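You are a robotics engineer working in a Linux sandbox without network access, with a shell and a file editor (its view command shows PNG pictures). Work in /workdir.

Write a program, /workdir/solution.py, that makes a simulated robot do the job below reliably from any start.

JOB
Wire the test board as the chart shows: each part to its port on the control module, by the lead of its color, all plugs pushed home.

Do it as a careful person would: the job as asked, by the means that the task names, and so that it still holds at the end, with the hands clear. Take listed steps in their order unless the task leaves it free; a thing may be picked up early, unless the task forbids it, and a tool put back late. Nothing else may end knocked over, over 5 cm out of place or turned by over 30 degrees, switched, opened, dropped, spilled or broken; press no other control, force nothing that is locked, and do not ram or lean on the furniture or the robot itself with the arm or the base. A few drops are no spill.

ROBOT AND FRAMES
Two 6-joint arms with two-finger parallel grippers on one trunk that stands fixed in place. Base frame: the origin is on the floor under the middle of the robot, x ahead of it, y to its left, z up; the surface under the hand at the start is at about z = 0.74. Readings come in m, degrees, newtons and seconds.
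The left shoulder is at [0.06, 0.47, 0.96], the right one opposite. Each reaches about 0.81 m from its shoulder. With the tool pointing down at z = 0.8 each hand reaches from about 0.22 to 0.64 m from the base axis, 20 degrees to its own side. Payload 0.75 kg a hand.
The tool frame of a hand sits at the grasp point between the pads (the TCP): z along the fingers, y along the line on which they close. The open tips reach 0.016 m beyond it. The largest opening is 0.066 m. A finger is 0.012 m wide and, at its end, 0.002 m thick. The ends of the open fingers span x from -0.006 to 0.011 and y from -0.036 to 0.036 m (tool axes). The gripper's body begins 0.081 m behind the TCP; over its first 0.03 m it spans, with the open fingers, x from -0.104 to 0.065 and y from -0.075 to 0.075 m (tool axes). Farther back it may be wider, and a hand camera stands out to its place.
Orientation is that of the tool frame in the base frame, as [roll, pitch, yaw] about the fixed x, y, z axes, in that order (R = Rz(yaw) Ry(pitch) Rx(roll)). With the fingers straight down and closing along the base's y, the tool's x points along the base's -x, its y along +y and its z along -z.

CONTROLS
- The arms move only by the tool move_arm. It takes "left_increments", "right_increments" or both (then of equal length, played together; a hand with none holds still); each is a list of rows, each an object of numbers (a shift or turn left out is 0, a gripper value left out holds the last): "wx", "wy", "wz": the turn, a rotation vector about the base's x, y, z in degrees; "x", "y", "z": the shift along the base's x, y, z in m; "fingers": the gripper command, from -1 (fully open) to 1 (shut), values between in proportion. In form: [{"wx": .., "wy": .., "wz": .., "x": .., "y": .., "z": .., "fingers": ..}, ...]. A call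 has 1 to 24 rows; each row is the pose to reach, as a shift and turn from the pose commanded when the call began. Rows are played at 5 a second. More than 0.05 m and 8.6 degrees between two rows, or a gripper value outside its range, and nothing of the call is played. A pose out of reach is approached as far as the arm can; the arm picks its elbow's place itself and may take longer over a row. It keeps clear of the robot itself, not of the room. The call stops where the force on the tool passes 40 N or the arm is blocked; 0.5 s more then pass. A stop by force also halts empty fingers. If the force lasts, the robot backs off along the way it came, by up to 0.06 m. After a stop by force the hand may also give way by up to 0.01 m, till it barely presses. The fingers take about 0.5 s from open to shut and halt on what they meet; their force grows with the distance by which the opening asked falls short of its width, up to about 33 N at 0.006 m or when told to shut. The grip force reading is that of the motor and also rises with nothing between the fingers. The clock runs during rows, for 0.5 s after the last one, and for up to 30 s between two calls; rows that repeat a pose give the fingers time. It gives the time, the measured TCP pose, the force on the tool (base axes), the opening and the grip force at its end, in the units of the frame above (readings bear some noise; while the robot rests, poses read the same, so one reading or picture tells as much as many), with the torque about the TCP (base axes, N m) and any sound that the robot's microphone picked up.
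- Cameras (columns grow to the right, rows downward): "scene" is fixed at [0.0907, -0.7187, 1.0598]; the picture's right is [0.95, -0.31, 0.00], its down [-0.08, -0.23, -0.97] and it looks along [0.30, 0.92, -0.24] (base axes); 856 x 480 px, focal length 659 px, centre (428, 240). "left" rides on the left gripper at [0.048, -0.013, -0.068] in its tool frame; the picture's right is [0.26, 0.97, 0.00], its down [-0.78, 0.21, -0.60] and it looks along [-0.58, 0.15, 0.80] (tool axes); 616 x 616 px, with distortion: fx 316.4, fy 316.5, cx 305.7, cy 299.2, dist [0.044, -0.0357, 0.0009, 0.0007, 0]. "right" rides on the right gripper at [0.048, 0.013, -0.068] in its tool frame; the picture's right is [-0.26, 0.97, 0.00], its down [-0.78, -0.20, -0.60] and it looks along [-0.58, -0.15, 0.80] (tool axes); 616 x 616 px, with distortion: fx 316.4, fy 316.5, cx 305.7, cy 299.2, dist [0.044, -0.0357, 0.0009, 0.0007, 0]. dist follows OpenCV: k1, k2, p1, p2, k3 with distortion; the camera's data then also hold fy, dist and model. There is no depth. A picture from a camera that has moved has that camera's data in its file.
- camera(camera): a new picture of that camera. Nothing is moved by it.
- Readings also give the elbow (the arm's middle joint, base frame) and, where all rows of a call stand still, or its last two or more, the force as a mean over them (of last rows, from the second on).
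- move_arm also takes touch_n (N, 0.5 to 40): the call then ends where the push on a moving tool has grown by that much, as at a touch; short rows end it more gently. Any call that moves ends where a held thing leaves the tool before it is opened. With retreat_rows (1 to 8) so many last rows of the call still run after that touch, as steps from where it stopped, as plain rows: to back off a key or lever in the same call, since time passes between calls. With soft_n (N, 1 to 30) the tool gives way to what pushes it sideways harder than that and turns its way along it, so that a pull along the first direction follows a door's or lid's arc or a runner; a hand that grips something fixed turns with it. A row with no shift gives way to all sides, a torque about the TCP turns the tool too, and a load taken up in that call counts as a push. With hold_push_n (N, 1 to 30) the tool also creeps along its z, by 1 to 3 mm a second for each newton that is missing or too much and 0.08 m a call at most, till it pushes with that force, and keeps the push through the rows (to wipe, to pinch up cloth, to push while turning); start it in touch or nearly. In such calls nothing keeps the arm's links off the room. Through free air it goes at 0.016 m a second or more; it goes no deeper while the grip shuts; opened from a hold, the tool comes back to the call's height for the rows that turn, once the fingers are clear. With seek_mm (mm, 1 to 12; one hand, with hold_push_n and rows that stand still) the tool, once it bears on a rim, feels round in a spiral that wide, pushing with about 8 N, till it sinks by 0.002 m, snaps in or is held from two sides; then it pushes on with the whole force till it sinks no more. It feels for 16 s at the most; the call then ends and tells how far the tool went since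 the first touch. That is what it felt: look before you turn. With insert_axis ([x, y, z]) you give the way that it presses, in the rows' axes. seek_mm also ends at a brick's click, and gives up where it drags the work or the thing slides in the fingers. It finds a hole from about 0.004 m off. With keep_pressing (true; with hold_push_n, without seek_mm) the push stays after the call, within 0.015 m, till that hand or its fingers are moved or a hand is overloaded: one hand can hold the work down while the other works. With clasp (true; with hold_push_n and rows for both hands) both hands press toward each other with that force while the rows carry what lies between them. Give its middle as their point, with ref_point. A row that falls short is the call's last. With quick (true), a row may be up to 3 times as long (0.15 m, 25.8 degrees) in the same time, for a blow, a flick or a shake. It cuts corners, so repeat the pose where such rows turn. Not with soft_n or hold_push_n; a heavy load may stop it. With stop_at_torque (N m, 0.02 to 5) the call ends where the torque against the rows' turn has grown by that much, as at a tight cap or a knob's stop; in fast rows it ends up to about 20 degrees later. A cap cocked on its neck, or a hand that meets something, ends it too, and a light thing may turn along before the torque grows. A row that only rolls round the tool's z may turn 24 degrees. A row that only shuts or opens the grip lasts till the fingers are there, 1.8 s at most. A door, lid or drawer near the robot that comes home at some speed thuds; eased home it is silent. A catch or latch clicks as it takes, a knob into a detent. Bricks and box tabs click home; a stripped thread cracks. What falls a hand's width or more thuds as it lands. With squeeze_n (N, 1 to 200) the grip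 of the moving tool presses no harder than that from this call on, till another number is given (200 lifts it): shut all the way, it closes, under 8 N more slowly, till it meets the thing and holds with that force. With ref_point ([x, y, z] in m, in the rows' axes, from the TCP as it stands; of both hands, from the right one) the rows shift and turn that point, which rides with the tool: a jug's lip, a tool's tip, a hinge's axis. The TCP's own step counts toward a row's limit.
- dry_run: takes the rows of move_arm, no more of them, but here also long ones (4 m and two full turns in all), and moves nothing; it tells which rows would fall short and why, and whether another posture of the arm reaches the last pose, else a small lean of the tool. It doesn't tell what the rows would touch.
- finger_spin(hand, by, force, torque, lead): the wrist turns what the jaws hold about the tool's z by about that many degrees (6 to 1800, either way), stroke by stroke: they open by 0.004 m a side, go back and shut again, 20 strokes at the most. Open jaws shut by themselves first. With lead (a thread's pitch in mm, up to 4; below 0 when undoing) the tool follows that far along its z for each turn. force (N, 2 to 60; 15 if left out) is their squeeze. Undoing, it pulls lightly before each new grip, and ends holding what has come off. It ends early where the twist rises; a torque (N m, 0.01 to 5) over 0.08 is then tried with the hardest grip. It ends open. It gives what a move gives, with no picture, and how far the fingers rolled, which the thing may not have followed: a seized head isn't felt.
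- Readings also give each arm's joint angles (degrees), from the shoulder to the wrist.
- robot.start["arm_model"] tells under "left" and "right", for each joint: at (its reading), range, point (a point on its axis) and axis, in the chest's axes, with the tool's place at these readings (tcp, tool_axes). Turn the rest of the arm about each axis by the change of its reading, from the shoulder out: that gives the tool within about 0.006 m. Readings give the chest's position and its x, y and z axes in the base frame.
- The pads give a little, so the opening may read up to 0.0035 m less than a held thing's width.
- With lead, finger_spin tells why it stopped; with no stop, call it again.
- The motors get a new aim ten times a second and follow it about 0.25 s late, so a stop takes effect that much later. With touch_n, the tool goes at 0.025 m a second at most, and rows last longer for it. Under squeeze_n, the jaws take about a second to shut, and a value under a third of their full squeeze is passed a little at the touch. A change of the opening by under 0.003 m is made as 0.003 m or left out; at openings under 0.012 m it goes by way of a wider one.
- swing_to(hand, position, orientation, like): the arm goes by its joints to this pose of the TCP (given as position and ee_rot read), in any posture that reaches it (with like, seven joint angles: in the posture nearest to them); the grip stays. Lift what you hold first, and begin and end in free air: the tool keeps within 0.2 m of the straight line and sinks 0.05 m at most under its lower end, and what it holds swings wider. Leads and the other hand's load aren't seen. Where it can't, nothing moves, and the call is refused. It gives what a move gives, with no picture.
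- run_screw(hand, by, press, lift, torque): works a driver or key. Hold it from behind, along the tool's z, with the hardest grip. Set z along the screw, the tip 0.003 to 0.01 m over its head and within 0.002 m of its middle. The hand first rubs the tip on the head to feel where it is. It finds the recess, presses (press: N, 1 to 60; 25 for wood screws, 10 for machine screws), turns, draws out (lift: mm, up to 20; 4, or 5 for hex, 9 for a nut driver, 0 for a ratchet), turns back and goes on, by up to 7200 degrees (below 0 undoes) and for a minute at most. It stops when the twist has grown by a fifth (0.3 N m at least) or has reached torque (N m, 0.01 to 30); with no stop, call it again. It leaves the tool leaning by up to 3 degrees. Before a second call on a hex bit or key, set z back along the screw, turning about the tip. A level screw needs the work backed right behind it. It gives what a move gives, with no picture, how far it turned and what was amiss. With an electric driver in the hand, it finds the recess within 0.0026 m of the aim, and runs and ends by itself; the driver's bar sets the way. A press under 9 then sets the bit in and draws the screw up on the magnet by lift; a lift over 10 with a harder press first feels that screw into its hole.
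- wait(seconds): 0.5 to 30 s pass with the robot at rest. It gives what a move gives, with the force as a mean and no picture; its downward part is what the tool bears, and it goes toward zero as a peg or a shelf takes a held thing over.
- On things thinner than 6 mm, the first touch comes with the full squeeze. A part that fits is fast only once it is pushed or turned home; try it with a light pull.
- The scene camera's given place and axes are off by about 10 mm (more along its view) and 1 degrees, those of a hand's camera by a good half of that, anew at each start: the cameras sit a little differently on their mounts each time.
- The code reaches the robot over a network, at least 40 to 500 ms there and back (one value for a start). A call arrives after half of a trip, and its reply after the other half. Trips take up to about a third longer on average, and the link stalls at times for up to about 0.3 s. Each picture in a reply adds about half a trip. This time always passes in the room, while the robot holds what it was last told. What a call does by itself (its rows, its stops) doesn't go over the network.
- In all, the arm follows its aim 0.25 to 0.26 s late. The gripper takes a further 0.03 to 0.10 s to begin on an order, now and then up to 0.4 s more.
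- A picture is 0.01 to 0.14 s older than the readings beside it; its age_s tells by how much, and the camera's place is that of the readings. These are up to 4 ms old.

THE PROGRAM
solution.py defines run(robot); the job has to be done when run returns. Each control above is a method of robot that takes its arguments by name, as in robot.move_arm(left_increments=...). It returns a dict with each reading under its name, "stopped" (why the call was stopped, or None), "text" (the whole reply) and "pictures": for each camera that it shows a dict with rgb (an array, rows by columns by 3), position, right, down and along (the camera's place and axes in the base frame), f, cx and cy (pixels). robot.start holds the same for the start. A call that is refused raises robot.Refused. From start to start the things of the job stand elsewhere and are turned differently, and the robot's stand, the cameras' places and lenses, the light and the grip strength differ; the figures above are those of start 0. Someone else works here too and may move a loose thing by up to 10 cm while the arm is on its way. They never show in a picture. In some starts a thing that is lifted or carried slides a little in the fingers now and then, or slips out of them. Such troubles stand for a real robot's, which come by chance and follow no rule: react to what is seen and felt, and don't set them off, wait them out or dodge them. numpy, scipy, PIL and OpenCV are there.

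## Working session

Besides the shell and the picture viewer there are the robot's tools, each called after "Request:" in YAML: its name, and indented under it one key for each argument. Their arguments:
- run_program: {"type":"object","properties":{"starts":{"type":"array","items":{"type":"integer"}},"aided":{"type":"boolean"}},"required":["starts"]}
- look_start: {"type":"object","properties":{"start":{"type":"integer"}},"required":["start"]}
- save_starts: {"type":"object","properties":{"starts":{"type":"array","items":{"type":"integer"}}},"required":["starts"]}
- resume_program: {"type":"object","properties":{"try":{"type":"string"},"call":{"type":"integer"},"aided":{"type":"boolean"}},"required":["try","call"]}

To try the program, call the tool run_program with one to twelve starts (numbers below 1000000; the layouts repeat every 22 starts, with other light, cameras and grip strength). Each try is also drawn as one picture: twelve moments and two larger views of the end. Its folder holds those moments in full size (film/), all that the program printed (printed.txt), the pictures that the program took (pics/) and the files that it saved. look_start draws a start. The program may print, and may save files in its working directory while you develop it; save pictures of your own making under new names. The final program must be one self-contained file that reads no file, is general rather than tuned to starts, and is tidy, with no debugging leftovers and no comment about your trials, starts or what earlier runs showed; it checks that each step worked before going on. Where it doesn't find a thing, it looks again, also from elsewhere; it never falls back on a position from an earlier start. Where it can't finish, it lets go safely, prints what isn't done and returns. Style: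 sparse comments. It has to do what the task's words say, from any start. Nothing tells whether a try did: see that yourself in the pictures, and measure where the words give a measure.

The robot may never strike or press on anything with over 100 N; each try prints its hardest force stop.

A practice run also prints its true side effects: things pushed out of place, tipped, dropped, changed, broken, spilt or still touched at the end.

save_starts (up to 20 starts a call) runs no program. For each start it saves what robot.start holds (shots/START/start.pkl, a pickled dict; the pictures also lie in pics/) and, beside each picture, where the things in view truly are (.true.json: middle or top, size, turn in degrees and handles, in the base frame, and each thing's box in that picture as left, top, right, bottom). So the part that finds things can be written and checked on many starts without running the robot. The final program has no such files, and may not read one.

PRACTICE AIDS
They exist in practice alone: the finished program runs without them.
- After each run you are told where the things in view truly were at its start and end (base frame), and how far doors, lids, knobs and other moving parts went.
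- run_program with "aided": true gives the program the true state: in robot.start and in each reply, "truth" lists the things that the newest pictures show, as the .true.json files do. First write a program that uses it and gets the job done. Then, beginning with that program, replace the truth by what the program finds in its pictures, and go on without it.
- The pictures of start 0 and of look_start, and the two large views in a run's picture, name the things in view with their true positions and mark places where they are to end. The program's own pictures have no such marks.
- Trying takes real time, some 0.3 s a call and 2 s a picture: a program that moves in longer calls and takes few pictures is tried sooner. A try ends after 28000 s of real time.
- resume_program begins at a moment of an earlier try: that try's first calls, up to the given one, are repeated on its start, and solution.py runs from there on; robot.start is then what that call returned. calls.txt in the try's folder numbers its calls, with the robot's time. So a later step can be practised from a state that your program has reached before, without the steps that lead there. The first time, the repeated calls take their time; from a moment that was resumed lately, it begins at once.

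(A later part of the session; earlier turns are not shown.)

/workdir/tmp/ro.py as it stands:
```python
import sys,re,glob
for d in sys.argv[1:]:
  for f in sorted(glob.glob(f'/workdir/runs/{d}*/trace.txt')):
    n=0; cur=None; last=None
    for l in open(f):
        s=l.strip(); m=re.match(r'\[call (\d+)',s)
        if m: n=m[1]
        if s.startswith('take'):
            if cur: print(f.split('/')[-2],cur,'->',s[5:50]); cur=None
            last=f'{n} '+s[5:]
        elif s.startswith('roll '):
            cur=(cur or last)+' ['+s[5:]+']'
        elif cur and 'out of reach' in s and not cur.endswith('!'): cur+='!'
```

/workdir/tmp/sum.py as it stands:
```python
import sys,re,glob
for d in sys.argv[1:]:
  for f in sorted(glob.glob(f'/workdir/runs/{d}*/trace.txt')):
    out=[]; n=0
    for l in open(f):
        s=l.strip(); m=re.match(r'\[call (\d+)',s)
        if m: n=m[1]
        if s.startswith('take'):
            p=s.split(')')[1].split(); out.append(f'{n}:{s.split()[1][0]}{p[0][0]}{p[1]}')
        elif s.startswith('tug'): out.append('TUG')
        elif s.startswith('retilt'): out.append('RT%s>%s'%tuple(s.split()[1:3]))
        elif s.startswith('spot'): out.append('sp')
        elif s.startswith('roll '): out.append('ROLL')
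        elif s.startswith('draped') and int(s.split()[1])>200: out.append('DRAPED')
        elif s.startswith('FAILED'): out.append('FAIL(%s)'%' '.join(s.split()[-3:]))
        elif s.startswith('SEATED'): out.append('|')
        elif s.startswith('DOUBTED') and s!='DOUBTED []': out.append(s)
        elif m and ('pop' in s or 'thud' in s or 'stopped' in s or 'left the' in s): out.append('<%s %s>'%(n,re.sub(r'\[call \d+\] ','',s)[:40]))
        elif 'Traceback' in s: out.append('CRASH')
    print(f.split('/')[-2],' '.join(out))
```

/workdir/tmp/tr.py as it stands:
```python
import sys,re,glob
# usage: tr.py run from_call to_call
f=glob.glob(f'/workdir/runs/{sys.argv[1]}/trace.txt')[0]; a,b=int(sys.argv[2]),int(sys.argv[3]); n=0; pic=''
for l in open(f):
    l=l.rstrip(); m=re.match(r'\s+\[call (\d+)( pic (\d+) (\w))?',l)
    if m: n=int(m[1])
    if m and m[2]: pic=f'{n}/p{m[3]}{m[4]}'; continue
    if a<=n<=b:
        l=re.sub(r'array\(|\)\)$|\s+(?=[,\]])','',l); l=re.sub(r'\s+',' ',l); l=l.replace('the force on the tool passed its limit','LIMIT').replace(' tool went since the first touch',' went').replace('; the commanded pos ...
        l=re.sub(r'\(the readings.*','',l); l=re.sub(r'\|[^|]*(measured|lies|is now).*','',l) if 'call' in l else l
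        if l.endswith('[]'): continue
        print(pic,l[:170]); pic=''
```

Request:
resume_program:
  try: "017_start9"
  call: 353
  aided: true

```text
start 9: the program ran to its end; ended at 788 s after 82 calls; force stops 2, the hardest at 53 N; side effects: none; picture: runs/019_start9/film.png
truly, at the start (base frame, m): yellow lead middle [0.248, 0.178, 0.744]; yellow plug middle [0.245, 0.384, 0.748], turned 0.0 degrees; yellow plug middle [0.245, -0.028, 0.748], turned 177.0 degrees; red lead middle [0.251, 0.103, 0.743]; red plug middle [0.283, 0.307, 0.748], turned -9.0 degrees; red plug middle [0.221, -0.101, 0.748], turned 174.0 degrees; white lead middle [0.357, 0.214, 0.743]; white plug middle [0.359, 0.42, 0.748], turned -1.0 degrees; white plug middle [0.354, 0.008, 0.748], turned 179.0 degrees; blue lead middle [0.374, 0.066, 0.743]; blue plug middle [0.388, 0.272, 0.748], turned -4.0 degrees; blue plug middle [0.361, -0.14, 0.748], turned 176.0 degrees; green lead middle [0.426, 0.177, 0.743]; green plug middle [0.437, 0.383, 0.748], turned -3.0 degrees; green plug middle [0.416, -0.029, 0.748], turned 177.0 degrees; thumb nut middle [0.51, 0.641, 0.864], turned -90.0 degrees
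truly, at the end (base frame, m): yellow lead middle [0.402, 0.08, 0.771]; yellow plug middle [0.491, 0.09, 0.78], turned -90.0 degrees; yellow plug middle [0.49, 0.025, 0.78], turned -90.0 degrees; red lead middle [0.394, 0.284, 0.763]; red plug middle [0.491, 0.17, 0.78], turned -90.0 degrees; white lead middle [0.397, 0.008, 0.764]; white plug middle [0.491, 0.13, 0.78], turned -89.0 degrees; white plug middle [0.491, -0.105, 0.78], turned -90.0 degrees; blue lead middle [0.382, 0.273, 0.758]; blue plug middle [0.491, 0.25, 0.78], turned -90.0 degrees; green lead middle [0.401, 0.083, 0.758]; green plug middle [0.491, 0.21, 0.78], turned -90.0 degrees; green plug middle [0.49, -0.039, 0.78], turned -93.0 degrees; thumb nut middle [0.51, 0.641, 0.864], turned -90.0 degrees; scaled impeller middle [0.495, 0.55, 0.752], turned -70.0 degrees; pump housing middle [0.496, 0.695, 0.851], turned -90.0 degrees
{'wash motor': 'green', 'port 2': 'green', 'inlet valve': 'blue', 'port 1': 'blue', 'sensor': 'white', 'port 4': 'white', 'heater': 'red', 'port 3': 'red', 'door switch': 'yellow', 'port 5': 'yellow'}
```

```bash
cd /workdir
python3 tmp/sum.py 018 019; python3 tmp/ro.py 018 019 | cut -c1-200; python3 tmp/tr.py 019_start9 0 60 | grep -v "refit\|board\|draped" | cut -c1-150 | head -50
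```

```text
018_start21 2:rl0 sp ROLL 16:rl0 sp ROLL 31:rl20 TUG 43:rl15 TUG <53 stopped in row 6 (left hand): the force > 57:rl20 TUG 71:rl10 TUG <79 stopped in row 12 (left hand): the force> 83:rl20 <127 stopped in row 10 (left hand): the force> FAIL(not go home) sp 136:rl10 FAIL(not go home) sp <163 stopped in row 6 (left hand): the force > 167:rl40 TUG FAIL(not get down) 177:rl40 FAIL(not go home) sp DOUBTED ['inlet valve'] 241:rl30 TUG 253:rl15 |
019_start9 3:yl0 sp ROLL 20:yl0 sp ROLL <31 stopped in row 22 (left hand): the force> <32 stopped in row 5 (left hand): the force > 37:yl20 |
018_start21 2 red (281 111 746 | r89 p1 h-104) left 0 for port 3 [-1 4 -2.6] -> red (283 127 746 | r91 p-0 h-82) left 0 for p
018_start21 16 red (283 127 746 | r91 p-0 h-82) left 0 for port 3 [1 5 0.0]! -> red (362 331 749 | r-12 p1 h-96) left 20 for 
019_start9 3 yellow (298 228 748 | r90 p-1 h-147) left 0 for port 5 [-1 3 -5.2] -> yellow (395 273 747 | r90 p-0 h176) left 0 fo
019_start9 20 yellow (395 273 747 | r90 p-0 h176) left 0 for port 5 [1 4 -0.5] -> yellow (387 331 746 | r1 p0 h38) left 20 for 
  checkpoint 0
3/p0l  look left [275. 315.] -10 {'yellow': ['(298 228 748 | r90 p-1 h-147)']}
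  take yellow (298 228 748 | r90 p-1 h-147) left 0 for port 5
  place (0.25, 0, (None, 0.0245, 0)) (24.5, 0)
  miss [-3.7 1.4 -1.1] [0.6, 0.0, 2.2]
  miss [ 1.4 -0.2 0.9] [-3.6, 4.0, 1.3]
  grip 0.0148
  spot (401 284 746 | r0 p0 h-176) -5.2
  roll -1 3 -5.2
  miss [ 1.5 -1.2 3.5] [-3.8, 5.4, 9.0]
  checkpoint 17
20/p3l  look left [400. 285.] -10 {'yellow': ['(395 273 747 | r90 p-0 h176)']}
  take yellow (395 273 747 | r90 p-0 h176) left 0 for port 5
  place (50.5, 0, (None, 0.03, 4)) (82.0, 0)
  miss [-2. 0.8 -0.1] [0.9, -0.9, 2.9]
  grip 0.0148
  spot (416 299 746 | r0 p0 h147) -66.3
  roll 1 4 -0.5
  [call 31] stopped in row 22 (left hand): LIMIT at 52 N 
  [call 32] stopped in row 5 (left hand): LIMIT at 53 N 
  miss [ 5. -3.9 48.3] [-1.8, 1.3, 2.7]
  checkpoint 34
37/p6l  look left [413. 303.] -10 {'yellow': ['(387 331 746 | r1 p0 h38)']}
  take yellow (387 331 746 | r1 p0 h38) left 20 for port 5
  place (9.0, 10, (11.5, 0.0245, 4)) (65.5, 20)
  miss [-1.9 1.6 -0.] [2.2, -1.0, 2.2]
  grip 0.0168
45/p9l  in hand 0.75 [(45, 59), (15, 21)] [ 0. 0.6 0.1 0.9 0.1 -0.2]
  pad [-12.4 -0.1 4.6] ease 4.5
  pad [-12.4 -0.1 4.6] ease 4.5
47/p10l  in hand 0.79 [(46, 59), (17, 21)] [-0. -0.1 0.2 0.2 0.1 -0.2]
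  pad [-12.6 -0.2 4.8] ease 4.5
49/p11l  in hand 0.8 [(48, 59), (16, 21)] [-0. -0.1 0.1 0.1 0.1 -0.1]
  pad [-12.7 -0.3 5.] ease 4.6
51/p12l  in hand 0.82 [(48, 59), (18, 21)] [-0. -0.2 0. 0.2 0.1 -0.1]
  press 5 [ 3.2 -0. -0.4] [ 0. 0. -0.6] [-7.9, 3.3, 0.7] 60.3
  press 6 [ 5.7 -0.1 -0.1] [ 0. -0.4 -0.5] [-9.8, 5.9, -1.7] 60.5
  press 11 [ 9.4 -0.5 -0.1] [-0.1 -0.4 -0.4] [-14.2, 3.4, 1.2] 61.1
  [call 56] heard: snap
  press 16 [11.3 -0.4 0.] [ 0. -0.2 0.1] [-20.0, 4.2, 3.0] 61.6
  press 18 [11.2 -0.5 0.2] [-0.1 -0.3 0.] [-24.7, 7.7, -0.8] 61.5
 SEATED yellow port 5 753
  checkpoint 60
```

```bash
cd /workdir; python3 tmp/tr.py 018_start21 0 290 | grep -v "refit\|board\|draped\|look\|check" | cut -c1-130 | head -130
```

```text
  take red (281 111 746 | r89 p1 h-104) left 0 for port 3
  place (0.0, 0, (None, 0.03, 0)) (0.0, 0)
  miss [0.4 2.3 0.4] [0.8, -0.1, 2.2]
  grip 0.0148
  spot (279 150 747 | r0 p0 h-74) -2.6
  roll -1 4 -2.6
  miss [ 1.4 -0.7 0.9] [0.1, 0.7, 4.2]
  take red (283 127 746 | r91 p-0 h-82) left 0 for port 3
  place (0.0, 0, (None, 0.03, 0)) (0.0, 0)
  miss [ 1.8 -1.4 1.4] [-2.4, 3.1, 2.3]
  grip 0.0148
  spot (353 346 747 | r0 p0 h-52) 0.0
  roll 1 5 0.0
  [call 24] left hand out of reach, approached as far as the arm can: row 17 (row 17: the arm would meet the robot's body; short b
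  [call 25] left hand out of reach, approached as far as the arm can: row 4 (row 4: the arm would meet the robot's body; short by 
  miss [-0.6 -1.2 4.5] [1.8, -4.4, -4.6]
  take red (362 331 749 | r-12 p1 h-96) left 20 for port 3
  place (75.0, 20, (None, 0.03, 0)) (75.0, 20)
  tug red (362 331 749 | r-12 p1 h-96) left [374. 294. 739.] yaw -79 tilt 12 opening 0.016 [61.3 51.4 0.]
35/p8l  cable 4.5 2.0
  miss [-0.2 -1.3 4.3] [-1.5, -0.4, 10.9]
  grip 0.0029
  pulled 0.0011
  take red (432 345 745 | r0 p1 h-112) left 15 for port 3
  place (222.25, 15, (None, 0.03, 0)) (222.25, 15)
  tug red (432 345 745 | r0 p1 h-112) left [437. 383. 739.] yaw 56 tilt 0 opening 0.016 [-20. 34.6 0.]
48/p11l  cable 2.6 5.0
  miss [-0.2 -3. 2.6] [-2.4, -1.4, 7.4]
  miss [ 0.2 -4.1 1.] [-8.7, -2.6, 10.0]
  grip 0.0
  [call 53] stopped in row 6 (left hand): LIMIT at 40 N 
  pulled 0.0
  take red (401 337 745 | r-1 p-1 h-98) left 20 for port 3
  place (180.0, 30, (None, 0.03, 0)) (192.0, 20)
  tug red (401 337 745 | r-1 p-1 h-98) left [438. 361. 739.] yaw -85 tilt 0 opening 0.016 [-6.9 39.4 0.]
61/p14l  cable 4.3 -2.0
  miss [-0.3 0.4 0.6] [-5.1, 1.2, 5.1]
  grip 0.0
  pulled 0.0
  take red (354 267 744 | r1 p0 h-46) left 10 for port 3
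  place (213.0, 10, (None, 0.03, 0)) (213.0, 10)
  tug red (354 267 744 | r1 p0 h-46) left [383. 239. 739.] yaw -40 tilt 0 opening 0.016 [75.2 27.4 0.]
75/p18l  cable 4.1 4.0
  miss [ 2.4 -1.1 0.2] [-3.7, 2.4, 4.2]
  grip 0.0004
  [call 79] stopped in row 12 (left hand): LIMIT at 51 N 
  pulled 0.0004
  take red (404 285 748 | r2 p-0 h-91) left 20 for port 3
  place (60.25, 20, (None, 0.03, 0)) (60.25, 20)
  miss [2.1 1.3 0.6] [-0.8, 0.7, 2.6]
  grip 0.0169
91/p22l  in hand 0.75 [(48, 60), (13, 21)] [-0.1 -0.1 0.2 0.4 0.1 0.]
  pad [-15.9 -0.1 0.5] ease 8.0
  pad [-15.9 -0.1 0.5] ease 8.0
93/p23l  in hand 0.71 [(46, 59), (11, 21)] [-0.1 0.6 0. -0.3 0.1 0.1]
  pad [-15.5 -0.1 0.2] ease 8.0
95/p24l  in hand 0.72 [(47, 59), (11, 21)] [-0.1 -0.2 0.1 0.1 0.1 -0.]
  pad [-15.6 -0.2 0.3] ease 8.0
97/p25l  in hand 0.75 [(48, 59), (12, 21)] [-0. 0.5 -0. -0.6 -0.2 0.4]
  press 5 [ 1.2 -3.1 -0.1] [-0.1 0.3 -0.2] [-13.1, 3.3, 2.8] 47.7
  press 6 [ 1. -2.1 -1.3] [ 0.2 0. -0.3] [-15.1, 3.5, 2.8] 47.8
  press 6 [ 1. -1.6 -0.8] [-0. -0.1 0.3] [-15.6, 5.2, 5.8] 47.6
104/p26l  in hand 0.72 [(47, 59), (11, 21)] [-0. 0.2 -0.1 -0.3 -0.1 0.2]
  press 5 [ 1. -1.5 0.7] [-0.1 0.3 -0.5] [-11.8, 4.7, 3.0] 47.2
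  press 6 [ 1. -1.5 0.5] [-0. 0.2 -0.4] [-12.2, 4.9, 1.7] 47.2
  press 6 [0.8 0.3 0.2] [0.1 0.4 0.1] [-14.4, 6.8, 3.8] 47.2
111/p27l  in hand 0.76 [(49, 59), (12, 21)] [-0.1 -0.5 -0.1 0.4 0.1 -0.2]
  press 5 [ 1.4 -2.1 0.8] [ 0.2 -0.1 -0.3] [-8.7, 3.3, 2.3] 47.8
  press 6 [ 1.3 -1.8 0.3] [ 0.3 -0.1 -0.5] [-11.3, 4.7, 2.0] 47.8
  press 6 [ 1.5 -2.7 0.3] [ 0.3 -0.1 -0.2] [-13.9, 6.6, 4.3] 48.0
118/p28l  in hand 0.75 [(48, 59), (12, 21)] [-0. -0.3 -0. 0.1 0. -0.1]
  press 5 [ 1.5 -1.2 -0.2] [ 0.1 0.2 -0.6] [-7.7, 2.2, 1.8] 47.5
  press 6 [ 2.6 1. -0.5] [ 0.1 -0. -0.] [-10.0, 4.7, 1.4] 47.5
  press 11 [ 5.4 1.7 -0.6] [ 0. -0.2 0.] [-15.1, 3.7, 1.0] 47.7
  press 16 [ 7.6 1.4 -0.4] [ 0.4 -0. -0.4] [-21.0, 5.1, 1.3] 48.0
  press 22 [ 8.6 1.7 -0.7] [ 0.3 0.3 -0.1] [-34.6, 8.7, 6.2] 48.2
  press 26 [ 8.9 1.7 -0.7] [ 0.4 -0. -0.2] [-31.6, 3.3, 4.0] 48.2
  press 28 [ 9. 1.6 -0.7] [ 0.3 0.1 -0.3] [-32.9, 3.2, 4.4] 48.2
  [call 127] stopped in row 10 (left hand): LIMIT at 40 N 
  press 31 [ 8.8 1.5 -1.] [ 0.6 0.2 -0.2] [-3.9, 2.8, 4.4] 48.3
129/p29l  in hand 0.78 [(49, 59), (13, 21)] [ 0. 2. -0.1 -0.7 -0.2 -0.]
 FAILED red port 3 the plug did not go home
  spot (324 166 747 | r0 p0 h1) 0
  miss [ 0.7 -0.7 -1.7] [-1.9, 3.5, 2.1]
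  take red (339 190 746 | r-2 p0 h-55) left 10 for port 3
  place (55.0, 10, (11.5, 0.03, 0)) (71.5, 10)
  miss [1.1 0.9 0.6] [-3.3, 2.2, 2.9]
  grip 0.0169
144/p33l  in hand 0.71 [(45, 59), (12, 21)] [ 0. 0.2 0.4 -0. 0. -1.]
  pad [-11.5 0. 1.5] ease 3.2
  pad [-11.5 0. 1.5] ease 3.2
146/p34l  in hand 0.7 [(45, 59), (11, 21)] [ 0.1 -0.4 -0. -0. 0. 0.3]
  pad [-11.5 -0. 1.3] ease 3.1
148/p35l  in hand 0.7 [(45, 59), (11, 21)] [ 0.1 0.1 0.1 0. 0.1 -0.1]
  pad [-11.5 -0. 1.4] ease 3.1
150/p36l  in hand 0.7 [(45, 59), (11, 21)] [ 0.1 -0. 0. 0. 0. -0.]
  press 5 [ 2.1 -0.2 -0.1] [-0. -0. 0.1] [-7.5, 0.5, 1.0] 50.8
  press 6 [ 3.1 -0.2 0.1] [-0.1 -0.2 -0.] [-8.4, 1.8, -0.8] 50.9
  press 11 [ 5.4 -0.2 0.3] [-0. -0.2 0.1] [-11.5, -1.1, 6.3] 51.2
  press 16 [ 6.6 -0.1 -0.] [ 0.2 0.1 -0.2] [-23.6, 4.6, 3.5] 51.5
  press 22 [ 8. -0.3 0.2] [ 0.1 -0.1 0.1] [-26.3, 2.8, 4.0] 51.6
  press 26 [ 8.1 -0.3 0.2] [ 0.1 0.1 -0.1] [-34.3, 5.1, 2.1] 51.6
  press 28 [ 9. -0.1 0.1] [0.3 0.2 0.3] [-35.8, 4.9, 5.8] 51.9
  press 31 [ 9. -0. 0.1] [0.1 0.2 0.1] [-39.2, 4.4, 1.9] 51.8
162/p37l  in hand 0.6 [(34, 59), (14, 21)] [-0.1 0.4 0.4 -0.1 -0.1 -0.1]
 FAILED red port 3 the plug did not go home
  spot (325 135 747 | r0 p0 h-4) 0
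  [call 163] stopped in row 6 (left hand): LIMIT at 40 N 
  take red (425 152 745 | r2 p0 h-22) left 40 for port 3
  tug red (425 152 745 | r2 p0 h-22) left [461. 203. 739.] yaw -123 tilt 24 opening 0.019 [-56.4 20.5 0.]
170/p39l  cable 4.3 -2.0
  miss [-3.2 -5.3 13.4] [-11.0, 2.7, 22.7]
 FAILED red port 3 the fingers did not get down
  take red (425 152 745 | r1 p-0 h-22) left 40 for port 3
  place (27.25, 40, (None, 0.03, 0)) (27.25, 40)
  miss [ 0.5 -0.2 0.7] [-2.8, 1.5, 3.3]
  grip 0.0169
185/p43l  in hand 0.57 [(32, 56), (12, 21)] [ 0. 1.2 0.2 0.7 -0. -0.9]
  pad [-19.2 0.1 1.1] ease 8.0
  pad [-19.2 0.1 1.1] ease 8.0
187/p44l  in hand 0.62 [(36, 56), (12, 21)] [-0. -0.2 0.1 0.1 0.1 0.1]
  pad [-19.3 0.1 1.] ease 8.0
189/p45l  in hand 0.7 [(43, 56), (11, 21)] [-0. -0. 0.1 -0. 0. 0.]
  pad [-19.2 0.1 1.] ease 8.0
191/p46l  in hand 0.7 [(43, 56), (11, 21)] [-0. 0.3 -0. -0.6 -0.1 0.1]
  press 5 [ 0.7 -3.2 -0.4] [-0. 0.1 -0.7] [-8.7, 1.8, 0.9] 45.8
  press 6 [ 3.6 -0.6 1.6] [ 0.2 -0.4 -0.4] [-5.6, -0.1, 1.1] 45.8
  press 11 [ 6. -0.8 1.4] [-0.3 -0.4 0.3] [-19.5, 5.3, 6.5] 46.0
  press 16 [ 7.4 -0.7 -0.1] [-0.1 -0.2 0.3] [-24.4, 5.6, 4.7] 46.4
  press 22 [ 8.5 -0.7 -0.1] [-0.1 -0.3 0.1] [-28.1, 4.1, 3.2] 46.4
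```

```bash
cd /workdir; ls; wc -l src/*; cat tmp/build.sh; ls tries 2>/dev/null | tail -30
```

```text
__pycache__
old
pics
runs
shots
solution.py
src
start0
tmp
  117 src/a_geom.py
  179 src/b_edges.py
  167 src/c_models.py
  273 src/d_plugs.py
  153 src/e_arm.py
   71 src/f_room.py
  176 src/g_plan.py
  153 src/h_bench.py
  439 src/i_errand.py
   79 src/j_job.py
 1807 total
#!/bin/bash
# usage: build.sh [extra.py]  (dev build)   |   build.sh final
cd /workdir
if [ "$1" = final ]; then cat src/[a-y]_*.py | grep -v '#D$' > solution.py; else cat src/[a-y]_*.py "$@" tmp/hooks.py > solution.py; fi
python3 -m py_compile solution.py
```

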